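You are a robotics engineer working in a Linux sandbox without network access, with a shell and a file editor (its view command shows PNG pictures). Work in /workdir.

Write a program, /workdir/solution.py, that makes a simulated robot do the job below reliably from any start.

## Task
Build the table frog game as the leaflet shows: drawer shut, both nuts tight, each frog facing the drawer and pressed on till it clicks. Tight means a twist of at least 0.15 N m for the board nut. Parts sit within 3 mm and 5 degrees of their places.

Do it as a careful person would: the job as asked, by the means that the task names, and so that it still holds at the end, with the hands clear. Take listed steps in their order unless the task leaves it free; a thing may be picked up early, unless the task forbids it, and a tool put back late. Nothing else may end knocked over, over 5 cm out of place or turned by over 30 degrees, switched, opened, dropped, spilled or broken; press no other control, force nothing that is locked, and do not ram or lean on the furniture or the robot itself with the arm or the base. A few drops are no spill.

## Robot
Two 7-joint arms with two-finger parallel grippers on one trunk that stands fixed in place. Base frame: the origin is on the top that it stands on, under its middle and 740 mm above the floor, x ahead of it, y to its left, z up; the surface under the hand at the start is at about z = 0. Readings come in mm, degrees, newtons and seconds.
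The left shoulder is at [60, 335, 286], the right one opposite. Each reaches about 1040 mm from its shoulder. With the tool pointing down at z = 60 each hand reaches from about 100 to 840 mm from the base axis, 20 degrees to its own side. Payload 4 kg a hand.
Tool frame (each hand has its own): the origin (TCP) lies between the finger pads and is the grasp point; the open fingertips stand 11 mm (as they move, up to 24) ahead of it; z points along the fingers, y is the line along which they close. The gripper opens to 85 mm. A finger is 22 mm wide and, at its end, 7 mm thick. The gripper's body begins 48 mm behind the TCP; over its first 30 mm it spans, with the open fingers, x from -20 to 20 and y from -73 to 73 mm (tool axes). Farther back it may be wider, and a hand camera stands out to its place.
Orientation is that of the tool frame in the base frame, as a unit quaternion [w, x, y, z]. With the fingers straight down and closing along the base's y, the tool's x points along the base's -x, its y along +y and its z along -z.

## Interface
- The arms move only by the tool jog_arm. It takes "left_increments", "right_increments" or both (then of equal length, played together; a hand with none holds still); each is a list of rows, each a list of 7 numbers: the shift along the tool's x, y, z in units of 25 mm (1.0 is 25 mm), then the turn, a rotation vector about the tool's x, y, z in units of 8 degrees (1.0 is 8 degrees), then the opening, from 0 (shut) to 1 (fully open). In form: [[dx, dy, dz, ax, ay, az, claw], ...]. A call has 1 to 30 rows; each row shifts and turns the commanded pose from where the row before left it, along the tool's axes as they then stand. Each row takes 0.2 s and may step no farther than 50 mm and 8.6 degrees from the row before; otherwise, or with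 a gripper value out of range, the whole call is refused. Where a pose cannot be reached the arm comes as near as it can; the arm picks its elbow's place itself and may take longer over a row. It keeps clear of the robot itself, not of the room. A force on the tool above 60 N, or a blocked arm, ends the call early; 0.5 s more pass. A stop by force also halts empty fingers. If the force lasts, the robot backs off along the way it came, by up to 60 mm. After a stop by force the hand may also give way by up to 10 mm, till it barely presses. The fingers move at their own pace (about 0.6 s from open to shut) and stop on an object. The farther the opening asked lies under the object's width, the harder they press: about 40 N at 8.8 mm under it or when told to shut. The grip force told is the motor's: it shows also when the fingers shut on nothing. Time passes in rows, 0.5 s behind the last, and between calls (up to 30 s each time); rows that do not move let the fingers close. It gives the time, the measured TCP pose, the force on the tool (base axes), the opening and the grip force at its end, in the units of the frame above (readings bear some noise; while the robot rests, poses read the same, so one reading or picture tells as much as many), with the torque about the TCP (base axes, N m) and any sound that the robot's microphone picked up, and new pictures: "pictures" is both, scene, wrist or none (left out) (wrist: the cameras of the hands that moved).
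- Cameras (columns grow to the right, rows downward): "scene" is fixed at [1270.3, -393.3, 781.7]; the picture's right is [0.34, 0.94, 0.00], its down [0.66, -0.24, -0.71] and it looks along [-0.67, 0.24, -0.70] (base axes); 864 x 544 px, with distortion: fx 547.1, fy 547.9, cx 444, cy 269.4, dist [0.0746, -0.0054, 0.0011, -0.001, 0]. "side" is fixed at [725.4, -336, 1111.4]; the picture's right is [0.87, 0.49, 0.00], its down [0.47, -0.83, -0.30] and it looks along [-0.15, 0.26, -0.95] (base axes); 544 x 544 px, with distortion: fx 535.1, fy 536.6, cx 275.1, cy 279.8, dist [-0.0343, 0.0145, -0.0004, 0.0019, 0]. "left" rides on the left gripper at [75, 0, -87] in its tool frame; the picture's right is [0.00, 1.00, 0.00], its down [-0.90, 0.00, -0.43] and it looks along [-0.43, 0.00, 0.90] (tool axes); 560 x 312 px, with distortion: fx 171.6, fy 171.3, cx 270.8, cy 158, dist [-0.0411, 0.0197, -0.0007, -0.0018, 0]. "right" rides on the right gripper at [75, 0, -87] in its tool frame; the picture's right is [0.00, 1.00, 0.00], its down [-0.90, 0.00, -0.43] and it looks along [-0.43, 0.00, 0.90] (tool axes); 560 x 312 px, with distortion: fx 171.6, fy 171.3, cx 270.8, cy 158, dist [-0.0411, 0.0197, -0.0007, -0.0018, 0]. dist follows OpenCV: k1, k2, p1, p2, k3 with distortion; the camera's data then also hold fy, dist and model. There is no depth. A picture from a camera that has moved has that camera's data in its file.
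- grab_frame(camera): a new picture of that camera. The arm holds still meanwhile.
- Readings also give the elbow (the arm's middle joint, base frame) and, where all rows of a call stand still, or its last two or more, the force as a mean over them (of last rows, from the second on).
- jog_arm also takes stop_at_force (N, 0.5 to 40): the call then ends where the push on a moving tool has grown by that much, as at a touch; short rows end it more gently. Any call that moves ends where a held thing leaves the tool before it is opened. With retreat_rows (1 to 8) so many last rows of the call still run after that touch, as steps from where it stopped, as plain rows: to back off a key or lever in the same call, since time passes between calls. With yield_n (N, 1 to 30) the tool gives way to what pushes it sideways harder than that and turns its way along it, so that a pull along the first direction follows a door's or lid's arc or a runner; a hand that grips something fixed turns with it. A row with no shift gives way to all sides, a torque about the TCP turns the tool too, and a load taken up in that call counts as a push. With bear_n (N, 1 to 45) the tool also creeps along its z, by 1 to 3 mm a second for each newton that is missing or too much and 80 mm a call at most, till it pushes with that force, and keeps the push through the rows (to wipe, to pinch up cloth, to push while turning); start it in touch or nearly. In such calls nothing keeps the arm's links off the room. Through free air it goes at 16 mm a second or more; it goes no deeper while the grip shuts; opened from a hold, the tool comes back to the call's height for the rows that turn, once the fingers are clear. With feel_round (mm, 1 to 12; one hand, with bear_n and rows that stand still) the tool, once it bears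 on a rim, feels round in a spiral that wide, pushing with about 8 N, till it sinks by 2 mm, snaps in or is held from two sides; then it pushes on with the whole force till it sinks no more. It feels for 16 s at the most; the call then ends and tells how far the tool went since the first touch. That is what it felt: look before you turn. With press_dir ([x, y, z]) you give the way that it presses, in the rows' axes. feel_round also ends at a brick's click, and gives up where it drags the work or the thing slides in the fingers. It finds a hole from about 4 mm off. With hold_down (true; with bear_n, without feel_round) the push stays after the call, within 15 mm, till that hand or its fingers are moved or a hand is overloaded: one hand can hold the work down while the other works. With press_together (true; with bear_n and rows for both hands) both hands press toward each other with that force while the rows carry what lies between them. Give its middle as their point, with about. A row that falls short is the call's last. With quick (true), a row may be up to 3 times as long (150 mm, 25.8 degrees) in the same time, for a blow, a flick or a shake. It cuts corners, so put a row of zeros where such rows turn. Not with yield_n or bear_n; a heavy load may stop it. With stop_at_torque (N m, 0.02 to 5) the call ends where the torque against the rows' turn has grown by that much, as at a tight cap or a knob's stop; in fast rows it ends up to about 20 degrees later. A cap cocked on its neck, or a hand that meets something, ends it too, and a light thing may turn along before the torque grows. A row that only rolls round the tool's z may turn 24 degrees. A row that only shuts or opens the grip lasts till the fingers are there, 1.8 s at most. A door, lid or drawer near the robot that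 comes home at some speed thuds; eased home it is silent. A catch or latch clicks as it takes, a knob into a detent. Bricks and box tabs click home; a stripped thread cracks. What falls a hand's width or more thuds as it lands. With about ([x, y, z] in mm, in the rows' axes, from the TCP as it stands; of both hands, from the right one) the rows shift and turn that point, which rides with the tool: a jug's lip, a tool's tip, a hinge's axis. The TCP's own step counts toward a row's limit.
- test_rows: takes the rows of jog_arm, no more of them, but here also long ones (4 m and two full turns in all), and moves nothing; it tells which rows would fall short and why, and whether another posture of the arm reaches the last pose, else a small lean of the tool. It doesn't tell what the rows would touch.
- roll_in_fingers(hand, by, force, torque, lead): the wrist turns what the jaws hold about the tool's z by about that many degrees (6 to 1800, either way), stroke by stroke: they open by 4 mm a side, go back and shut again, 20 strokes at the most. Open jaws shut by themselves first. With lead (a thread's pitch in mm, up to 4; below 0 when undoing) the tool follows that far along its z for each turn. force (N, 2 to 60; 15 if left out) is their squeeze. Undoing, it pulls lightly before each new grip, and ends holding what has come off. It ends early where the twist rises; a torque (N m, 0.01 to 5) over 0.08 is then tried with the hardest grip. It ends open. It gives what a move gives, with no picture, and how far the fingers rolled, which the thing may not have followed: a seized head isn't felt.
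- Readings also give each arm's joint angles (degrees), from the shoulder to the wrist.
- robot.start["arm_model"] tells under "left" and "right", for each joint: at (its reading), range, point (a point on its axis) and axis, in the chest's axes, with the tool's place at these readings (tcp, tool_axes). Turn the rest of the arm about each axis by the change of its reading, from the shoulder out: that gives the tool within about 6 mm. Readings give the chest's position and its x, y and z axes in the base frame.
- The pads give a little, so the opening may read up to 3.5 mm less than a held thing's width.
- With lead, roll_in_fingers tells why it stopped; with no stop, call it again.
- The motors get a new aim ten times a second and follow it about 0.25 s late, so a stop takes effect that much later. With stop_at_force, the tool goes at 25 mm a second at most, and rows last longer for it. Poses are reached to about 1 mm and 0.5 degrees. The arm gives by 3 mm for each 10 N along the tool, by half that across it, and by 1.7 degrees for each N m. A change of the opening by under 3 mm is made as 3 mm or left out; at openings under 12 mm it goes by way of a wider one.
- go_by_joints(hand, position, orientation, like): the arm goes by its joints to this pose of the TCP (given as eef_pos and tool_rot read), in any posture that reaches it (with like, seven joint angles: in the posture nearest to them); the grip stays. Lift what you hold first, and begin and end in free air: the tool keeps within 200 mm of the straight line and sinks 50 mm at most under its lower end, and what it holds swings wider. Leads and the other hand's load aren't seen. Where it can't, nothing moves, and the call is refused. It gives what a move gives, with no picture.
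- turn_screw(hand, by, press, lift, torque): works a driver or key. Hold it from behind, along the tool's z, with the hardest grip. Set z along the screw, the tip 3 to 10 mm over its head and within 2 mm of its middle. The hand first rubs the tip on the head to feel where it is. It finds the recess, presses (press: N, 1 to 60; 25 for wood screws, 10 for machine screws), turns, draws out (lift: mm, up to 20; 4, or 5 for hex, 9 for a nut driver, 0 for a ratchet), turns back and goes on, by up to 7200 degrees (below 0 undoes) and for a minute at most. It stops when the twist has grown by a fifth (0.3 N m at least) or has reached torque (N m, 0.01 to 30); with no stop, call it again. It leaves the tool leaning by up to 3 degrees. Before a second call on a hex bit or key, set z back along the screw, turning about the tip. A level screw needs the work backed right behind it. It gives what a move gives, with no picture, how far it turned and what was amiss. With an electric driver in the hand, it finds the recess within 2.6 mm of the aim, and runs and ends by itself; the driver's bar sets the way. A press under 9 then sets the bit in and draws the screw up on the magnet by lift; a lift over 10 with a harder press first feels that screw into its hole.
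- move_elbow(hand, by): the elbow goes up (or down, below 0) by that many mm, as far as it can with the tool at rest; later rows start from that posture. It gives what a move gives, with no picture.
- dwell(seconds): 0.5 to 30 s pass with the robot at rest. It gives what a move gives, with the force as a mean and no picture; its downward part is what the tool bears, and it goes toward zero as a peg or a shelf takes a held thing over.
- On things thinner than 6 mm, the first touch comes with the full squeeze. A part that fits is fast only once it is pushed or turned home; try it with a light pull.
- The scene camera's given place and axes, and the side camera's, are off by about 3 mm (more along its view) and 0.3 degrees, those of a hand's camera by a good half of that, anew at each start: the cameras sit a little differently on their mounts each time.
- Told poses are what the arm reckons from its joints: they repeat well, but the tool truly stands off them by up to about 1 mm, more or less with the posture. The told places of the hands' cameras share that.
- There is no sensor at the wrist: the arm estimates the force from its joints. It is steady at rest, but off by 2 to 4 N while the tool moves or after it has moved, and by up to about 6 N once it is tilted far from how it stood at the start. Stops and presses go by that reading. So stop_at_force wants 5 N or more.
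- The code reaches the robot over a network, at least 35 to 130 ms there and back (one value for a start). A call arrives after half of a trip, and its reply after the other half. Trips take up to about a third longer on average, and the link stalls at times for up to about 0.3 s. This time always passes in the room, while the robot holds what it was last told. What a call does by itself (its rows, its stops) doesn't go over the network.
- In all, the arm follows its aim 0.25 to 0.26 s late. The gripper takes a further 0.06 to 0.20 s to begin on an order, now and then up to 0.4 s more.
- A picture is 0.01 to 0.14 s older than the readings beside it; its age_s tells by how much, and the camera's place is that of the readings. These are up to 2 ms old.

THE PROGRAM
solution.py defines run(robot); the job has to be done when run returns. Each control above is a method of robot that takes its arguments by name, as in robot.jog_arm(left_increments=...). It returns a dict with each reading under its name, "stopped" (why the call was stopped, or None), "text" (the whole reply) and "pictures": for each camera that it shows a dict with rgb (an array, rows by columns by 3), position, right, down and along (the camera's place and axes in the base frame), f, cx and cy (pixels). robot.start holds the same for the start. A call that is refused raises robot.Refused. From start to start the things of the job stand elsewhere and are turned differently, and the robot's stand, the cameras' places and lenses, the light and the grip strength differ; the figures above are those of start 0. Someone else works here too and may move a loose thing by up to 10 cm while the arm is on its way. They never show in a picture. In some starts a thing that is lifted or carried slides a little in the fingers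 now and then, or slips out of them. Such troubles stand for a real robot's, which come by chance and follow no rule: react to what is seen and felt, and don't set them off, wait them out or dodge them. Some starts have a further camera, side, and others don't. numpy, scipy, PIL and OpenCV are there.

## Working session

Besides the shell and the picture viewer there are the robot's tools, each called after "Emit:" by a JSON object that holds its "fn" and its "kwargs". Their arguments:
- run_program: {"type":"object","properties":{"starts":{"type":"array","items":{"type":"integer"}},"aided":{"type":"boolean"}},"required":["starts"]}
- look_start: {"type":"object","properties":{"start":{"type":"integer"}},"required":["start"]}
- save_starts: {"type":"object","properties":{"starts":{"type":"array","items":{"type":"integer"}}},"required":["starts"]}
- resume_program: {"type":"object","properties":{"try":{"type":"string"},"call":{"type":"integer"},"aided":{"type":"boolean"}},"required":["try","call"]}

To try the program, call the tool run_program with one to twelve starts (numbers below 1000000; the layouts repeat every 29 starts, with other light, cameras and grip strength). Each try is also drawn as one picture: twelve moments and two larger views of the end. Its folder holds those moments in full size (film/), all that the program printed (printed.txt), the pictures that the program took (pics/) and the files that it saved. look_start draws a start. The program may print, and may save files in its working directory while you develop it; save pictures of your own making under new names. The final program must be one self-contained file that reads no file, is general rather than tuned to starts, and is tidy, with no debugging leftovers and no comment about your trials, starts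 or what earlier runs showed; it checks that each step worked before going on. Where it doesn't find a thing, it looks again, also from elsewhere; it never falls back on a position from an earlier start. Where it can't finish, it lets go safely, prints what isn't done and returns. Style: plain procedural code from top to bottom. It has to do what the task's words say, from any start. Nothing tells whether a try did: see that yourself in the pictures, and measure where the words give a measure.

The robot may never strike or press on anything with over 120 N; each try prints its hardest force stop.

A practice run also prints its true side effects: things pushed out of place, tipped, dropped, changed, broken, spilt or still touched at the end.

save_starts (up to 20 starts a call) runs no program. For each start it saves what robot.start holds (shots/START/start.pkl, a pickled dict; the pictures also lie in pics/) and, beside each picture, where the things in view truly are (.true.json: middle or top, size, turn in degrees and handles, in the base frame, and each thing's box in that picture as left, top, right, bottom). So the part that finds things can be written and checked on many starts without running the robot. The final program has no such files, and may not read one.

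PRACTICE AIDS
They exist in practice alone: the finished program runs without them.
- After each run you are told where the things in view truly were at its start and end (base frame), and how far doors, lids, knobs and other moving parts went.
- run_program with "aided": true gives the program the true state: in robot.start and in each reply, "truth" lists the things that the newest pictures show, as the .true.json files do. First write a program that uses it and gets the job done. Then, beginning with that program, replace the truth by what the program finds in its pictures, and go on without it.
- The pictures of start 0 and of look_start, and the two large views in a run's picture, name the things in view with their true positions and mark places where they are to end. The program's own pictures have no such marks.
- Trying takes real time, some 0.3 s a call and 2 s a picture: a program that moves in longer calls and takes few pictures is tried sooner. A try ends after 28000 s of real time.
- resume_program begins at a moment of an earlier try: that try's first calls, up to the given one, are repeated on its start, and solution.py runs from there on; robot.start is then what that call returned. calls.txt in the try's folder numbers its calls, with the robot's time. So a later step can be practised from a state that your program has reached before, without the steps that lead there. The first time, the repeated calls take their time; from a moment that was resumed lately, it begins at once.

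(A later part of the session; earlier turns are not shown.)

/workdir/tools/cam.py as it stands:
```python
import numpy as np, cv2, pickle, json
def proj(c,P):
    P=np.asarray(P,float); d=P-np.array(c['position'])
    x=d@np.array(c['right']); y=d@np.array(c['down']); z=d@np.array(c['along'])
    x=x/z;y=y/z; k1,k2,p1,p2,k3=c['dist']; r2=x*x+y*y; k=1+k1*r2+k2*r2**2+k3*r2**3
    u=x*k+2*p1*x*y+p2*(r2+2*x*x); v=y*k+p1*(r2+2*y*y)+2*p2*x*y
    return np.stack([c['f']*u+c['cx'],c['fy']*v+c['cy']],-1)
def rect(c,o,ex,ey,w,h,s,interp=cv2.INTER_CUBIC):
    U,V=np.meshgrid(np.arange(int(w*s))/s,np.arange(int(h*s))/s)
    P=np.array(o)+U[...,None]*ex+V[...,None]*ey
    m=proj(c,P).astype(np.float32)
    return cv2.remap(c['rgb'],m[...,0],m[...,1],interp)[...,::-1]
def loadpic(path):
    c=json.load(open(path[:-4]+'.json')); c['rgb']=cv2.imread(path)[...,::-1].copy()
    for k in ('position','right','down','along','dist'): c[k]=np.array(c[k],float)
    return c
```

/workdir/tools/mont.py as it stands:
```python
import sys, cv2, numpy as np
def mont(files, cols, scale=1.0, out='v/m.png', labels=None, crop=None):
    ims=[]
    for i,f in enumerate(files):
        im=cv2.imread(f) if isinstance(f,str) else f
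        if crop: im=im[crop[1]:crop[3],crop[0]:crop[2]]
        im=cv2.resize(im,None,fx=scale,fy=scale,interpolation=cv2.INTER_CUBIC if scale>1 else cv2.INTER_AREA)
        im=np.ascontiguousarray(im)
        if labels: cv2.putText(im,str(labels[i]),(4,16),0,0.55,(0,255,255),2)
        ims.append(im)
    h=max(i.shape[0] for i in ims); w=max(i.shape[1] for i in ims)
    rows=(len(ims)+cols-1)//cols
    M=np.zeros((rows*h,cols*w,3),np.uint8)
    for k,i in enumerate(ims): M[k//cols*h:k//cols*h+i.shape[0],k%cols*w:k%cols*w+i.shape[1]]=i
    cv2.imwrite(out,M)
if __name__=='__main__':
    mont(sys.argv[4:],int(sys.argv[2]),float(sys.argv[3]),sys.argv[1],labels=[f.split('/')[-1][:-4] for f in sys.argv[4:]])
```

```bash
cd /workdir; cut -c1-200 runs/004_start0/printed.txt | tail -52 | head -42; python3 - <<'E'
import sys; sys.path.insert(0,'tools')
from mont import mont
import pickle
def m(names,out,cols=2,s=1.7):
    mont([pickle.load(open(f'runs/004_start0/{n}.pkl','rb'))['pic']['rgb'][...,::-1].copy() for n in names],cols,s,out,labels=names)
m(['cab0','cab1','cab2','cab8','cab9','cab10'],'v/m.png')
m(['brd%d'%i for i in (0,1,2,4,5,6)],'v/m2.png')
E
```

```text
move left [250. 400. 450.] -> [250.1 399.4 449.6] rot err 0.00 F [-0.9, -1.7, 0.6] w 85.3 q [39.5, -21.5, 33.5, 93.2, 12.1, 104.6, 175.3] t 3.6
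move right [489.91  69.51 200.  ] -> [490.4  69.8 200. ] rot err 0.36 F [1.8, -0.3, -0.3] w 85.3 q [25.0, 49.1, -41.7, 61.7, 30.9, 79.6, 137.4] t 5.6
move right [527.73  82.53 125.  ] -> [527.3  83.6 126.6] rot err 0.26 F [2.0, 0.6, 0.1] w 85.3 q [25.8, 57.3, -39.5, 58.2, 33.5, 74.3, 139.3] t 6.7
move right [593.92 105.32 130.  ] -> [593.6 104.7 129.3] rot err 0.28 F [1.2, -0.4, -0.7] w 85.3 q [30.5, 67.0, -37.8, 32.3, 34.1, 86.6, 149.4] t 7.9
move right [452.09  56.49 125.  ] -> [452.1  57.6 124.4] rot err 0.54 F [-0.1, -1.4, 0.8] w 85.3 q [24.0, 48.8, -39.8, 78.2, 32.6, 64.5, 130.3] t 10.2
move right [553.78   6.89 125.  ] -> [553.7   7.1 125.4] rot err 0.16 F [0.9, -2.5, -0.5] w 85.3 q [16.7, 54.2, -39.7, 65.9, 33.4, 70.8, 144.2] t 12.4
move right [497.05 -12.64 125.  ] -> [496.2 -13.1 125. ] rot err 0.28 F [0.7, 0.6, 0.2] w 85.3 q [14.1, 47.6, -40.8, 81.1, 32.9, 63.2, 138.6] t 13.5
move right [619.96  29.68 125.  ] -> [621.2  30.5 124.7] rot err 0.38 F [2.1, -0.1, -1.0] w 85.3 q [21.4, 63.7, -38.4, 42.2, 33.9, 81.9, 152.8] t 14.9
move right [508.2  139.27 125.  ] -> [507.8 138.6 125.2] rot err 0.29 F [2.9, -1.7, -0.4] w 85.3 q [33.3, 60.3, -37.7, 50.1, 33.0, 77.9, 136.8] t 16.4
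move right [510.07 -50.46 150.  ] -> [510.9  11.7 139.6] rot err 30.93 F [0.8, -1.2, -0.9] w 85.3 q [11.1, 89.3, -118.9, 73.3, 98.0, 117.4, 175.4] t 20.6
move right [510.07 -50.46  60.  ] -> [510.5  10.7 138.6] rot err 30.36 F [1.7, -0.2, -0.1] w 85.3 q [9.4, 86.4, -113.2, 73.6, 93.0, 112.8, 175.5] t 21.6
move right [487.28  15.72 120.  ] -> [510.4  10.7 138.5] rot err 30.36 F [1.8, -0.2, -0.1] w 85.3 q [9.4, 86.4, -113.2, 73.6, 93.0, 112.9, 175.5] t 22.5
move right [461.23  91.37 120.  ] -> [510.4  10.7 138.6] rot err 30.36 F [1.8, -0.2, -0.1] w 85.3 q [9.4, 86.4, -113.2, 73.6, 93.0, 112.9, 175.5] t 23.7
move right [461.23  91.37 200.  ] -> [461.9  91.2 199.1] rot err 0.28 F [2.8, 0.9, 0.0] w 85.3 q [19.1, 70.4, -94.9, 63.2, 74.5, 102.9, 154.8] t 25.8
move right [270.69  90.53 150.  ] -> [270.5  90.4 150.7] rot err 0.26 F [2.6, -0.3, -0.9] w 85.3 q [24.2, 56.7, -77.6, 93.6, 56.4, 77.7, 57.9] t 29.1
move right [270.69  90.53  70.  ] -> [270.4  91.8  70.1] rot err 0.24 F [1.7, -1.1, 0.7] w 85.3 q [25.8, 63.1, -71.7, 98.2, 64.2, 69.9, 53.1] t 30.3
move right [329.38  78.05  70.  ] -> [330.1  77.5  70.5] rot err 0.35 F [1.0, 0.5, 0.3] w 85.3 q [20.1, 64.4, -72.1, 94.7, 64.9, 71.9, 61.5] t 31.4
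move right [221.78 100.92  70.  ] -> [220.9 101.1  70.2] rot err 0.12 F [3.1, -0.2, 0.6] w 85.3 q [31.1, 62.2, -71.7, 100.7, 64.3, 68.8, 45.7] t 32.9
move right [260.29  41.62  70.  ] -> [261.   41.2  69.8] rot err 0.37 F [0.5, 0.0, 0.2] w 85.3 q [20.1, 60.7, -73.3, 108.4, 65.3, 66.6, 49.1] t 34.0
move right [207.84  83.44  70.  ] -> [207.3  84.3  69.9] rot err 0.13 F [2.4, -0.7, -0.4] w 85.3 q [29.0, 70.7, -83.7, 104.5, 72.6, 79.7, 127.3] t 37.2
move right [195.37  24.75  30.  ] -> [195.5  24.   29.8] rot err 0.19 F [1.9, 1.9, -0.5] w 85.3 q [24.8, 72.5, -81.1, 117.8, 78.3, 74.5, 118.3] t 38.3
move right [191.21   5.19 150.  ] -> [191.4   6.  150.5] rot err 0.40 F [0.0, -1.8, -2.1] w 85.3 q [19.3, 54.6, -88.5, 114.0, 57.3, 75.5, 81.4] t 40.3
move right [368. -33.  55.] -> [368.4 -33.   53.7] rot err 0.34 F [0.9, 0.2, 0.8] w 85.3 q [2.7, 65.0, -74.8, 107.5, 69.1, 69.0, 77.1] t 42.2
move right [308. -33.  55.] -> [307.  -32.5  55. ] rot err 0.40 F [1.2, -1.5, 0.1] w 85.3 q [6.8, 62.5, -75.3, 115.7, 70.0, 66.2, 65.5] t 43.3
move right [308.  -3.  55.] -> [308.5  -3.   55.4] rot err 0.23 F [0.7, 0.2, -0.9] w 85.3 q [9.3, 72.8, -84.9, 110.7, 75.2, 79.3, 151.9] t 46.4
move right [ 235. -116.   55.] -> [ 235.3 -115.8   55.6] rot err 0.50 F [3.0, 0.9, -0.9] w 85.3 q [2.5, 57.6, -78.6, 135.4, 72.9, 60.3, 49.6] t 49.5
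move right [ 175. -116.   55.] -> [ 175.1 -117.4   55.6] rot err 0.26 F [2.8, -1.9, 0.7] w 85.3 q [12.4, 54.7, -78.4, 141.4, 73.8, 56.3, 35.0] t 50.6
move right [175. -86.  55.] -> [174.7 -84.8  54.2] rot err 0.67 F [2.5, 0.2, -1.6] w 85.3 q [15.2, 67.8, -87.8, 136.0, 75.1, 72.4, 121.4] t 53.9
move right [ 406. -221.   55.] -> [ 406.  -220.8   56. ] rot err 0.00 F [0.6, -1.7, 0.8] w 85.3 q [-28.1, 65.5, -80.4, 119.8, 72.4, 70.3, 93.5] t 57.0
move right [ 346. -221.   55.] -> [ 345.8 -221.3   54.5] rot err 0.47 F [1.9, -0.4, 0.2] w 85.3 q [-27.0, 62.9, -81.4, 130.4, 73.9, 66.9, 82.2] t 58.1
move right [ 346. -191.   55.] -> [ 347.3 -190.7   54.6] rot err 0.51 F [0.7, -2.0, -1.2] w 85.3 q [-22.3, 72.9, -89.9, 127.9, 76.5, 79.1, 165.5] t 61.2
move right [ 469. -207.   55.] -> [ 468.2 -207.2   55.4] rot err 0.67 F [-0.9, -0.5, 0.0] w 85.3 q [-24.6, 67.6, -78.2, 107.4, 71.1, 73.3, 102.2] t 64.3
move right [ 409. -207.   55.] -> [ 408.9 -207.8   54.7] rot err 0.71 F [1.6, -2.4, -1.0] w 85.3 q [-26.0, 65.5, -79.8, 119.2, 73.0, 69.7, 92.3] t 65.5
move right [ 409. -177.   55.] -> [ 409.1 -176.4   55.2] rot err 0.11 F [0.9, 0.2, 1.0] w 85.3 q [-21.2, 76.8, -90.4, 116.2, 77.8, 84.6, 175.5] t 68.6
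move right [ 468. -121.   55.] -> [ 468.5 -120.8   53.9] rot err 0.43 F [0.0, -1.8, -1.2] w 85.3 q [-12.4, 71.1, -79.9, 101.1, 72.9, 77.4, 94.8] t 71.7
move right [ 408. -121.   55.] -> [ 407.1 -122.1   55.4] rot err 0.41 F [1.6, -0.4, -0.7] w 85.3 q [-12.6, 68.7, -81.1, 112.4, 73.4, 74.1, 84.0] t 72.8
move right [408. -91.  55.] -> [407.9 -90.8  56.2] rot err 0.44 F [2.8, -1.3, -0.5] w 85.3 q [-8.3, 76.8, -88.7, 108.2, 77.4, 84.5, 170.9] t 76.0
move right [ 621. -141.   55.] -> [ 621.3 -140.3   54.2] rot err 0.11 F [0.5, 0.6, -0.8] w 85.3 q [-9.8, 76.9, -79.3, 70.6, 74.1, 84.5, 121.1] t 79.2
move right [ 561. -141.   55.] -> [ 561.1 -141.8   55.6] rot err 0.32 F [2.4, -1.6, 0.2] w 85.3 q [-13.4, 74.6, -80.1, 85.0, 73.9, 81.8, 110.7] t 80.3
move right [ 561. -111.   55.] -> [ 561.2 -118.5   54.7] rot err 21.77 F [1.3, -1.1, 0.0] w 85.3 q [-10.1, 87.0, -97.6, 82.3, 87.5, 97.9, 175.6] t 83.1
move right [638.3  -61.53 180.  ] -> [ 564.  -117.4   58.7] rot err 0.53 F [1.6, -2.4, -0.5] w 85.3 q [-8.3, 92.0, -106.1, 81.5, 94.0, 105.7, 175.3] t 84.4
move right [649.54 -33.72  70.  ] -> [ 566.2 -116.5   58.8] rot err 0.53 F [0.8, -2.7, -1.2] w 85.3 q [-8.2, 91.9, -106.0, 80.9, 94.1, 105.5, 175.7] t 85.3
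```

View /workdir/v/m.png

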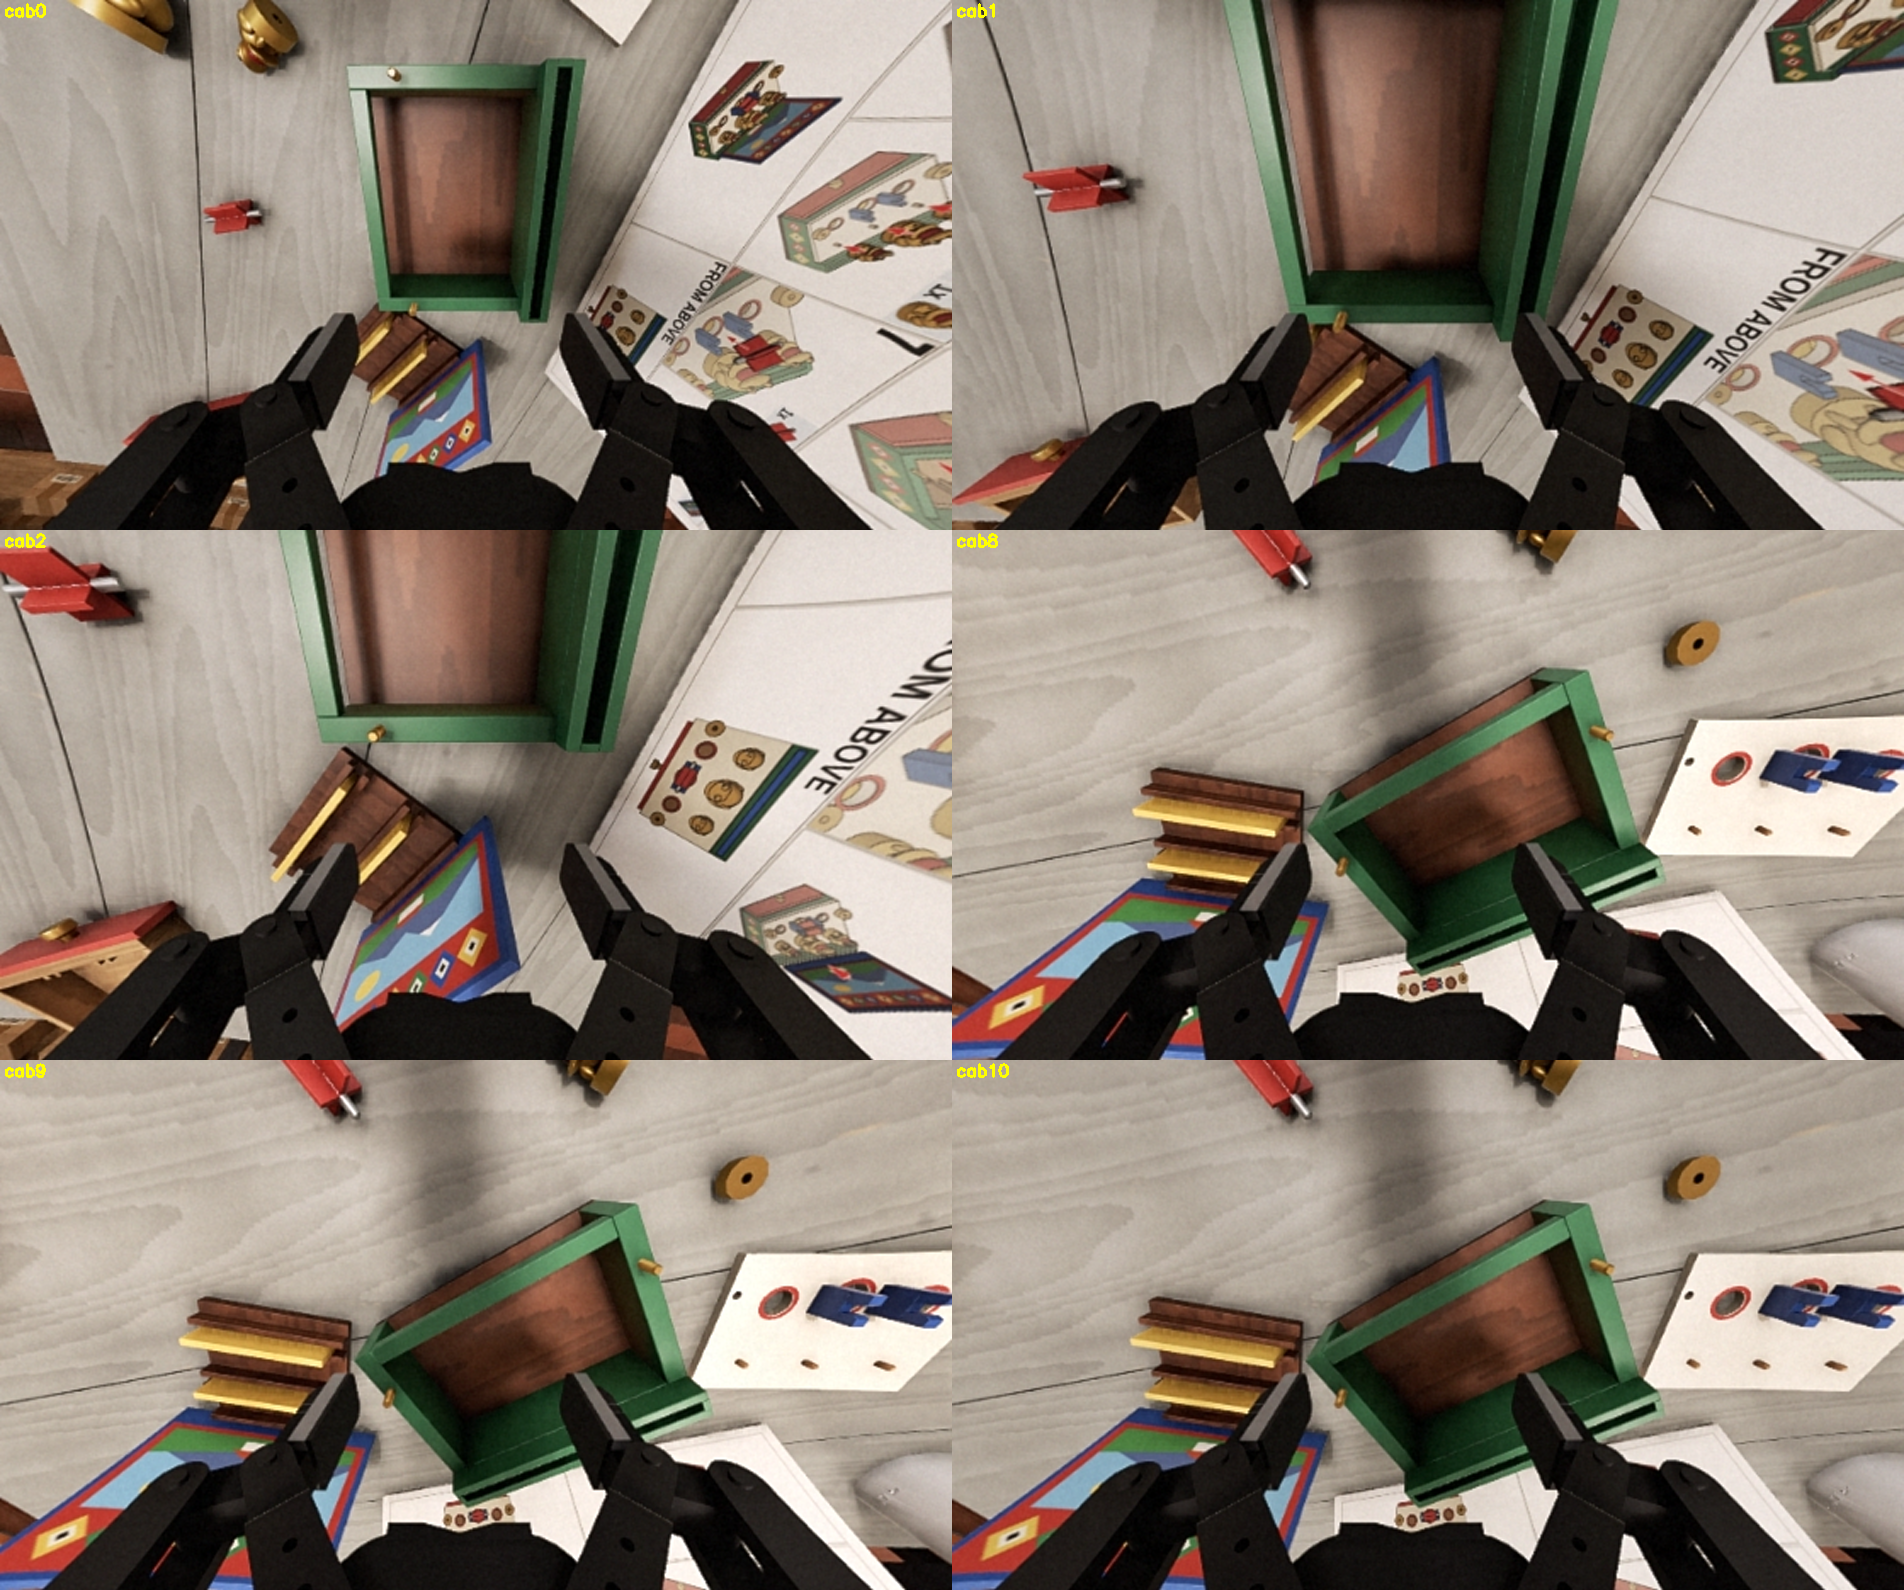

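View /workdir/v/m2.png

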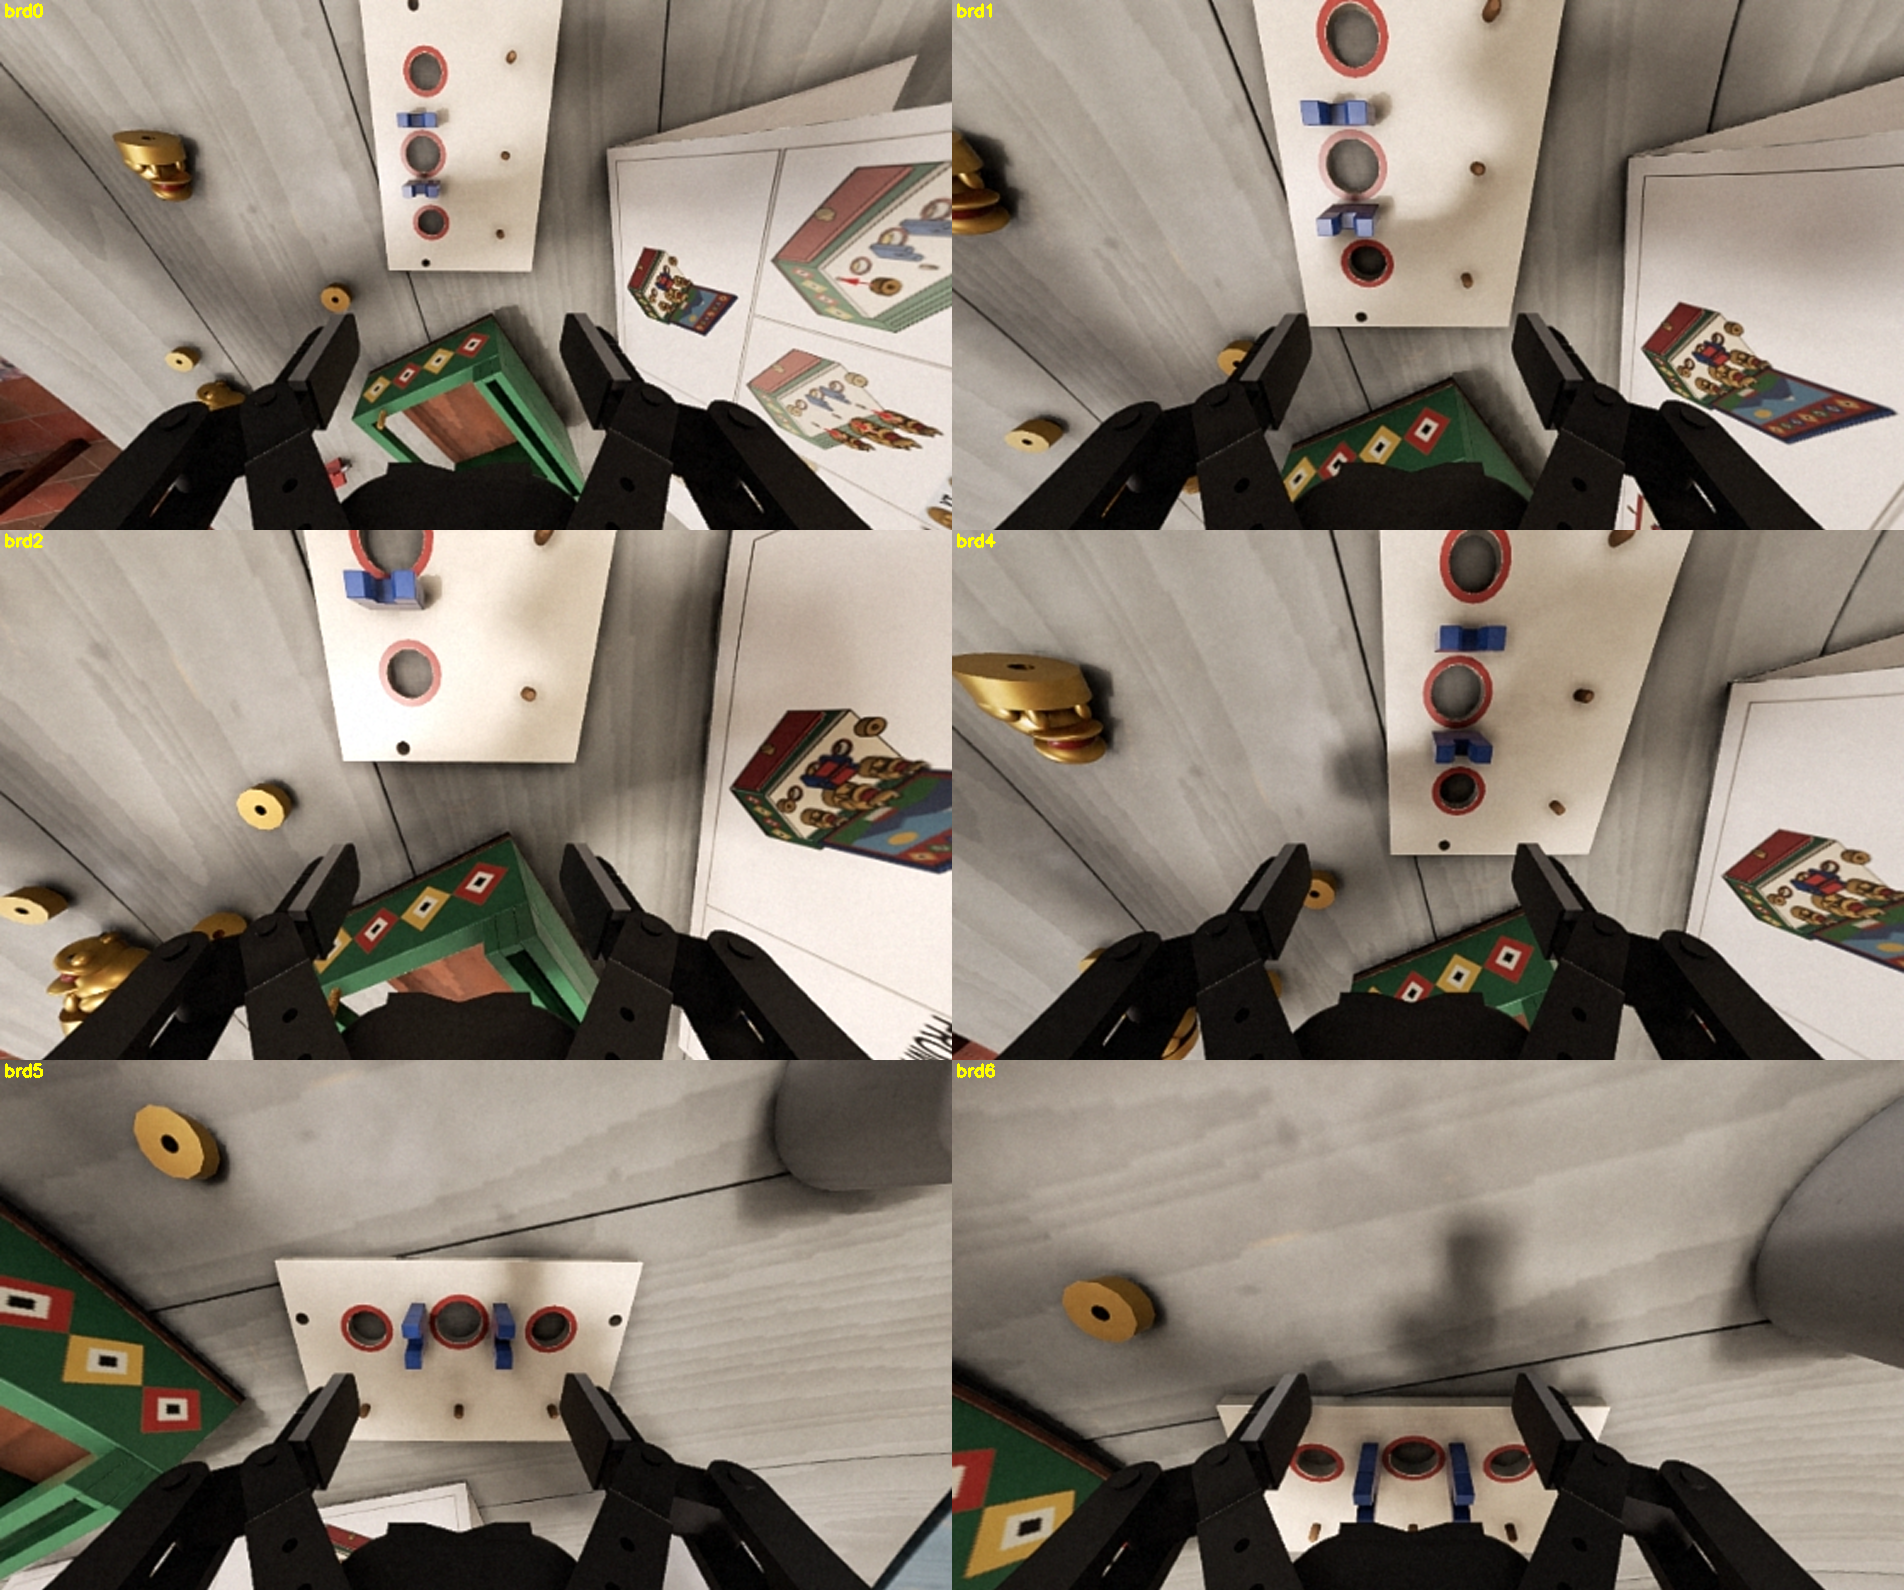

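```bash
cd /workdir; python3 - <<'E'
import sys; sys.path.insert(0,'tools')
from mont import mont
from cam import *
import pickle
def L(n): return pickle.load(open(f'runs/004_start0/{n}.pkl','rb'))['pic']
ims=[];lab=[]
cs=((308,-33,7),(175,-116,14),(346,-221,7),(409,-207,19),(408,-121,14),(561,-141,13))
for k in (0,1,3,4,5,9,10,11,12,13,14,15,16,17):
    c=L('sm%d'%k); u,v=proj(c,cs[k//3]); u=int(u);v=int(v)
    im=cv2.copyMakeBorder(c['rgb'][...,::-1],60,60,60,60,0)[v+60-45:v+60+45,u+60-45:u+60+45]
    ims.append(im);lab.append(k)
mont(ims,5,3.6,'v/m.png',labels=lab)
mont([L(n)['rgb'][...,::-1].copy() for n in ('hold3','hold4','drw4','drw5')],2,1.5,'v/m2.png')
E
```

```text
(no output)
```

View /workdir/v/m.png

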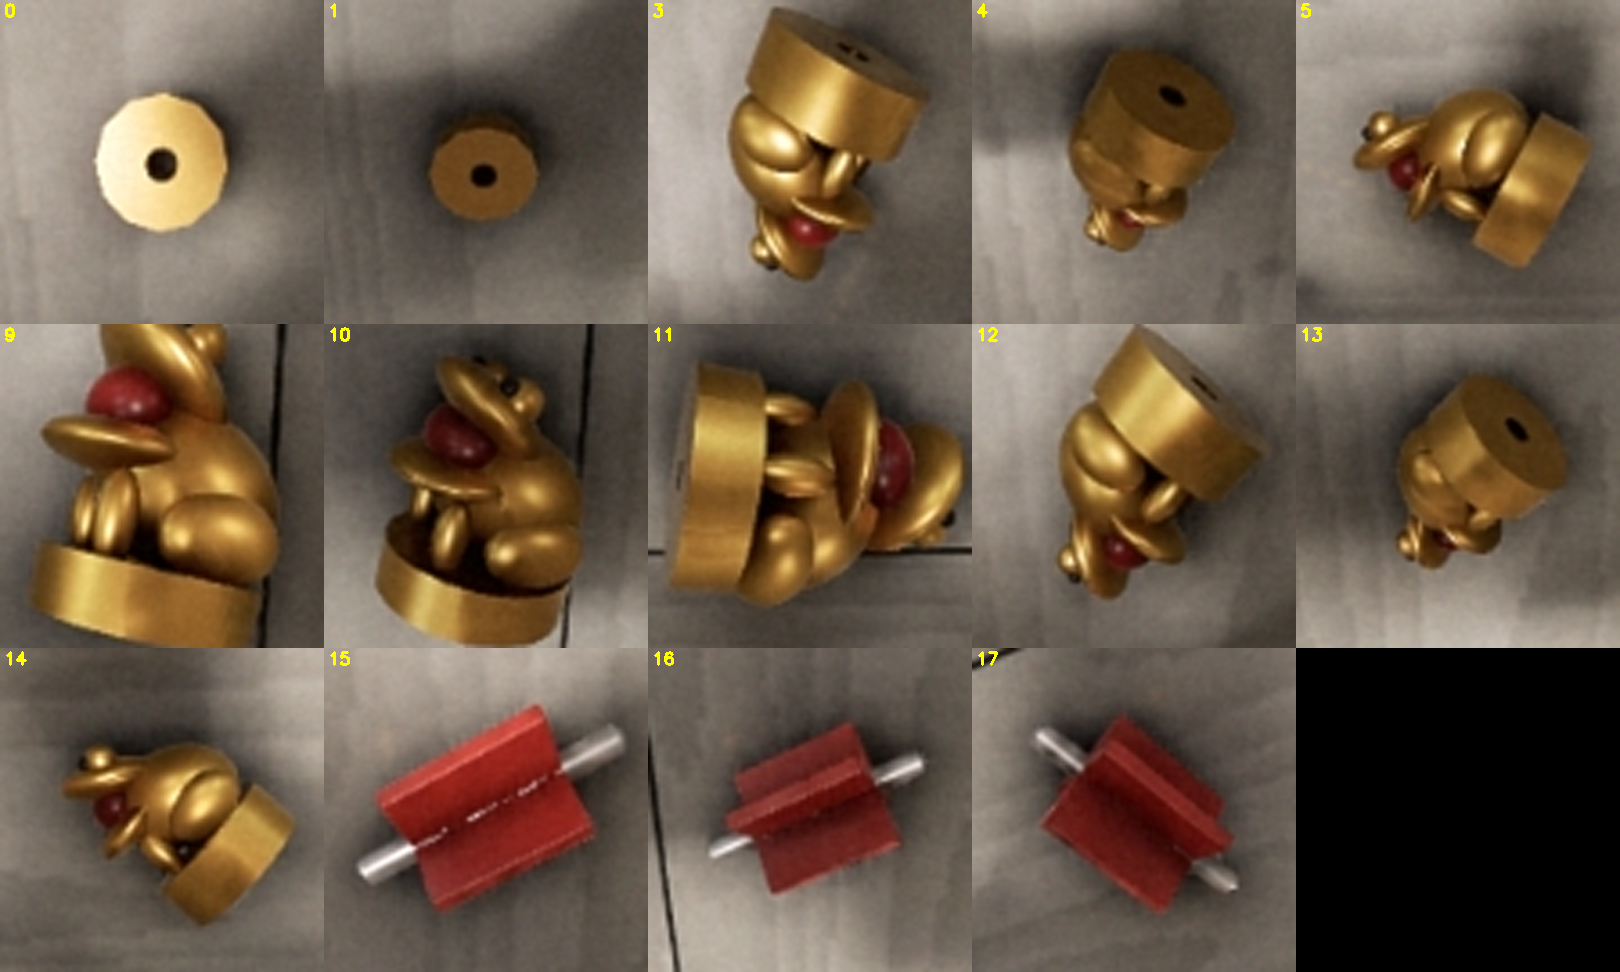

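View /workdir/v/m2.png

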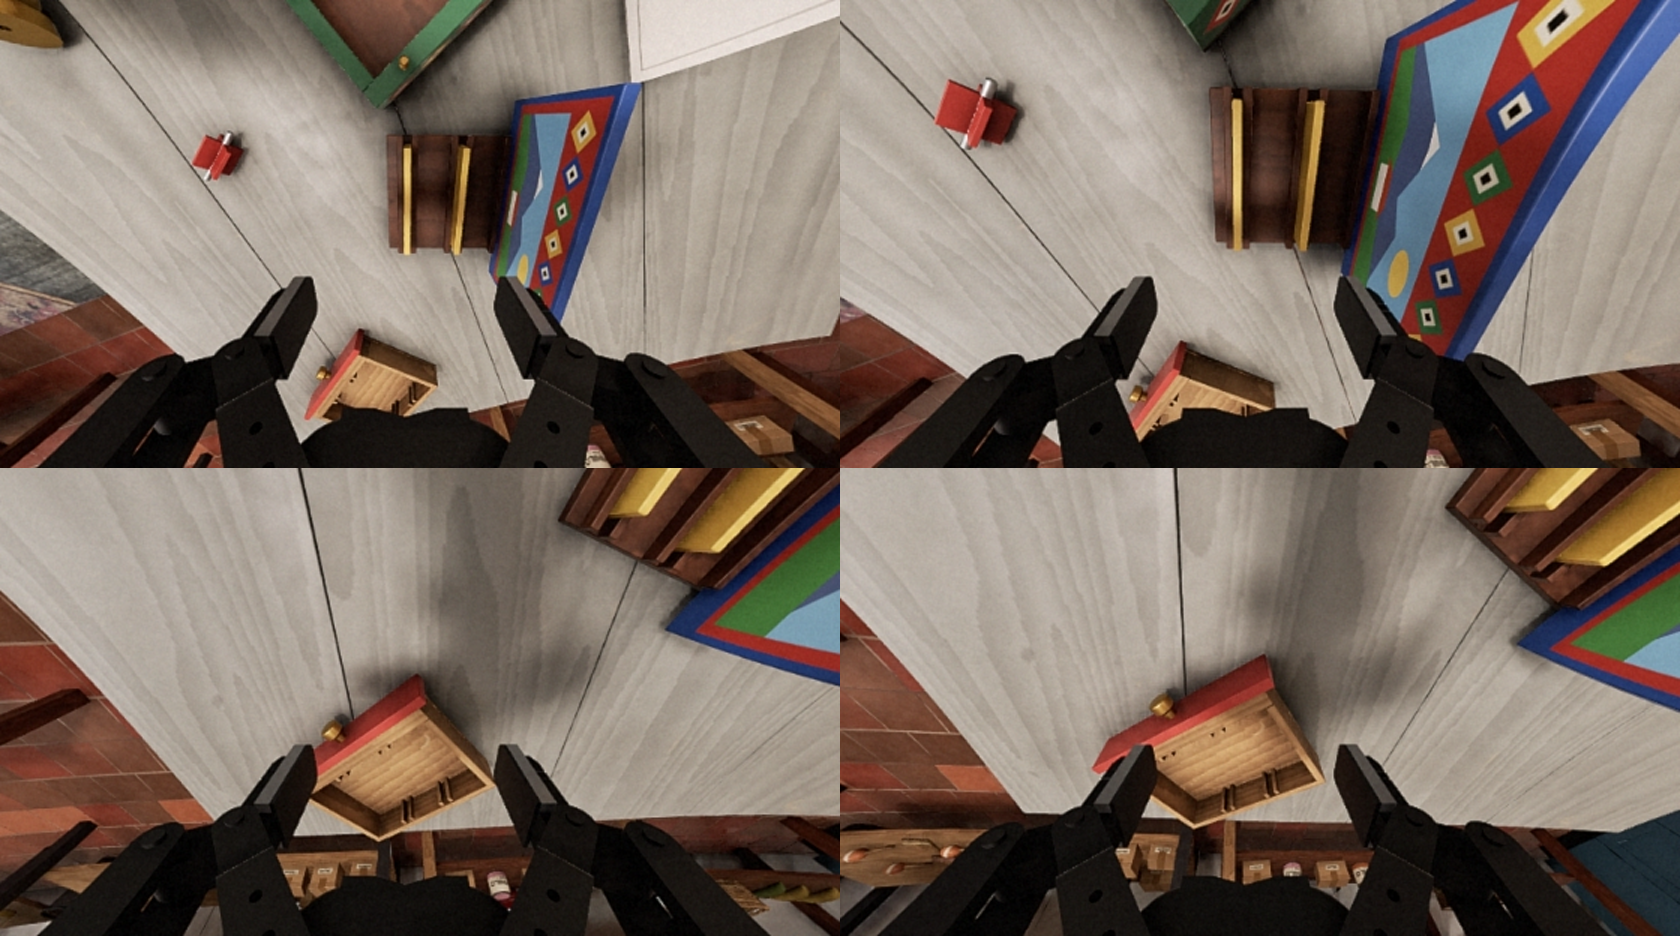

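```bash
cd /workdir
python3 - <<'E'
import sys; sys.path.insert(0,'tools')
from mont import mont
import pickle, numpy as np, cv2
from scipy.spatial.transform import Rotation as Rot
np.set_printoptions(precision=2,suppress=True)
for s in (0,5):
  d=pickle.load(open(f'shots/{s}/start.pkl','rb'))
  for h in ('left','right'):
    m=d['arm_model'][h]; P=np.array(m['point']+[m['tcp']]);A=np.vstack([m['axis'],m['tool_axes']])
    for i in range(7):
        R=Rot.from_rotvec(-np.radians(m['at'][i])*A[i]/np.linalg.norm(A[i])).as_matrix()
        P[i+1:]=(P[i+1:]-P[i])@R.T+P[i]; A[i+1:]=A[i+1:]@R.T
    print(h,P.tolist() if 0 else P.round(1).tolist(),A.round(2).tolist())
for s in range(0,29,4):
    d=pickle.load(open(f'shots/{s}/start.pkl','rb'))
    print(s,[(c,p['f'],p['fy'],p['cx'],p['cy'],p['dist'].tolist()) for c,p in d['pictures'].items() if c in('left','right')])
mont([f'shots/{s}/pics/000_scene.png' for s in (6,9,12,16)],2,1.0,'v/m.png',labels=(6,9,12,16))
E
```

```text
left [[60.0, 330.0, -128.3], [60.0, 335.4, 0.0], [60.0, 341.8, 210.4], [60.0, 335.3, 420.8], [60.1, 329.0, 629.2], [60.0, 328.8, 735.1], [60.0, 328.7, 902.6], [60.0, 328.6, 1044.6]] [[0.0, 0.0, -1.0], [-0.0, 1.0, 0.0], [0.0, -0.0, 1.0], [-0.0, 1.0, -0.0], [0.0, 0.0, 1.0], [-0.0, 1.0, -0.0], [-0.0, -0.0, 1.0], [-1.0, -0.0, -0.0], [0.0, -1.0, -0.0], [-0.0, -0.0, 1.0]]
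right [[60.0, -330.0, -128.3], [60.0, -335.4, 0.0], [60.0, -341.7, 210.4], [60.0, -335.4, 420.9], [60.1, -329.0, 629.3], [60.0, -328.8, 735.2], [60.1, -328.6, 902.6], [60.1, -328.5, 1044.7]] [[0.0, 0.0, 1.0], [-0.0, 1.0, 0.0], [0.0, 0.0, -1.0], [-0.0, 1.0, -0.0], [-0.0, -0.0, -1.0], [-0.0, 1.0, -0.0], [0.0, -0.0, -1.0], [-1.0, -0.0, -0.0], [0.0, -1.0, 0.0], [-0.0, 0.0, 1.0]]
left [[60.0, 330.0, -128.3], [60.0, 335.4, -0.0], [60.0, 341.7, 210.4], [60.0, 335.4, 420.8], [60.0, 329.0, 629.2], [59.9, 328.9, 735.2], [59.9, 328.6, 902.7], [60.0, 328.6, 1044.7]] [[0.0, 0.0, -1.0], [0.0, 1.0, 0.0], [-0.0, -0.0, 1.0], [0.0, 1.0, 0.0], [-0.0, 0.0, 1.0], [0.0, 1.0, -0.0], [-0.0, -0.0, 1.0], [-1.0, 0.0, -0.0], [-0.0, -1.0, -0.0], [-0.0, -0.0, 1.0]]
right [[60.0, -330.0, -128.3], [60.0, -335.4, 0.0], [60.0, -341.8, 210.3], [60.0, -335.4, 420.8], [60.0, -329.1, 629.2], [60.0, -328.9, 735.1], [60.0, -328.7, 902.6], [60.0, -328.8, 1044.6]] [[0.0, 0.0, 1.0], [-0.0, 1.0, 0.0], [0.0, 0.0, -1.0], [-0.0, 1.0, 0.0], [0.0, 0.0, -1.0], [-0.0, 1.0, 0.0], [0.0, 0.0, -1.0], [-1.0, 0.0, -0.0], [-0.0, -1.0, -0.0], [-0.0, -0.0, 1.0]]
0 [('right', 171.6, 171.3, 270.8, 158.0, [-0.0411, 0.0197, -0.0007, -0.0018, 0.0]), ('left', 171.6, 171.3, 270.8, 158.0, [-0.0411, 0.0197, -0.0007, -0.0018, 0.0])]
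4 [('right', 171.6, 171.3, 270.8, 158.0, [-0.0411, 0.0197, -0.0007, -0.0018, 0.0]), ('left', 171.6, 171.3, 270.8, 158.0, [-0.0411, 0.0197, -0.0007, -0.0018, 0.0])]
8 [('right', 171.6, 171.3, 270.8, 158.0, [-0.0411, 0.0197, -0.0007, -0.0018, 0.0]), ('left', 171.6, 171.3, 270.8, 158.0, [-0.0411, 0.0197, -0.0007, -0.0018, 0.0])]
12 [('right', 171.6, 171.3, 270.8, 158.0, [-0.0411, 0.0197, -0.0007, -0.0018, 0.0]), ('left', 171.6, 171.3, 270.8, 158.0, [-0.0411, 0.0197, -0.0007, -0.0018, 0.0])]
16 [('right', 171.6, 171.3, 270.8, 158.0, [-0.0411, 0.0197, -0.0007, -0.0018, 0.0]), ('left', 171.6, 171.3, 270.8, 158.0, [-0.0411, 0.0197, -0.0007, -0.0018, 0.0])]
20 [('right', 171.6, 171.3, 270.8, 158.0, [-0.0411, 0.0197, -0.0007, -0.0018, 0.0]), ('left', 171.6, 171.3, 270.8, 158.0, [-0.0411, 0.0197, -0.0007, -0.0018, 0.0])]
24 [('right', 171.6, 171.3, 270.8, 158.0, [-0.0411, 0.0197, -0.0007, -0.0018, 0.0]), ('left', 171.6, 171.3, 270.8, 158.0, [-0.0411, 0.0197, -0.0007, -0.0018, 0.0])]
28 [('right', 171.6, 171.3, 270.8, 158.0, [-0.0411, 0.0197, -0.0007, -0.0018, 0.0]), ('left', 171.6, 171.3, 270.8, 158.0, [-0.0411, 0.0197, -0.0007, -0.0018, 0.0])]
```

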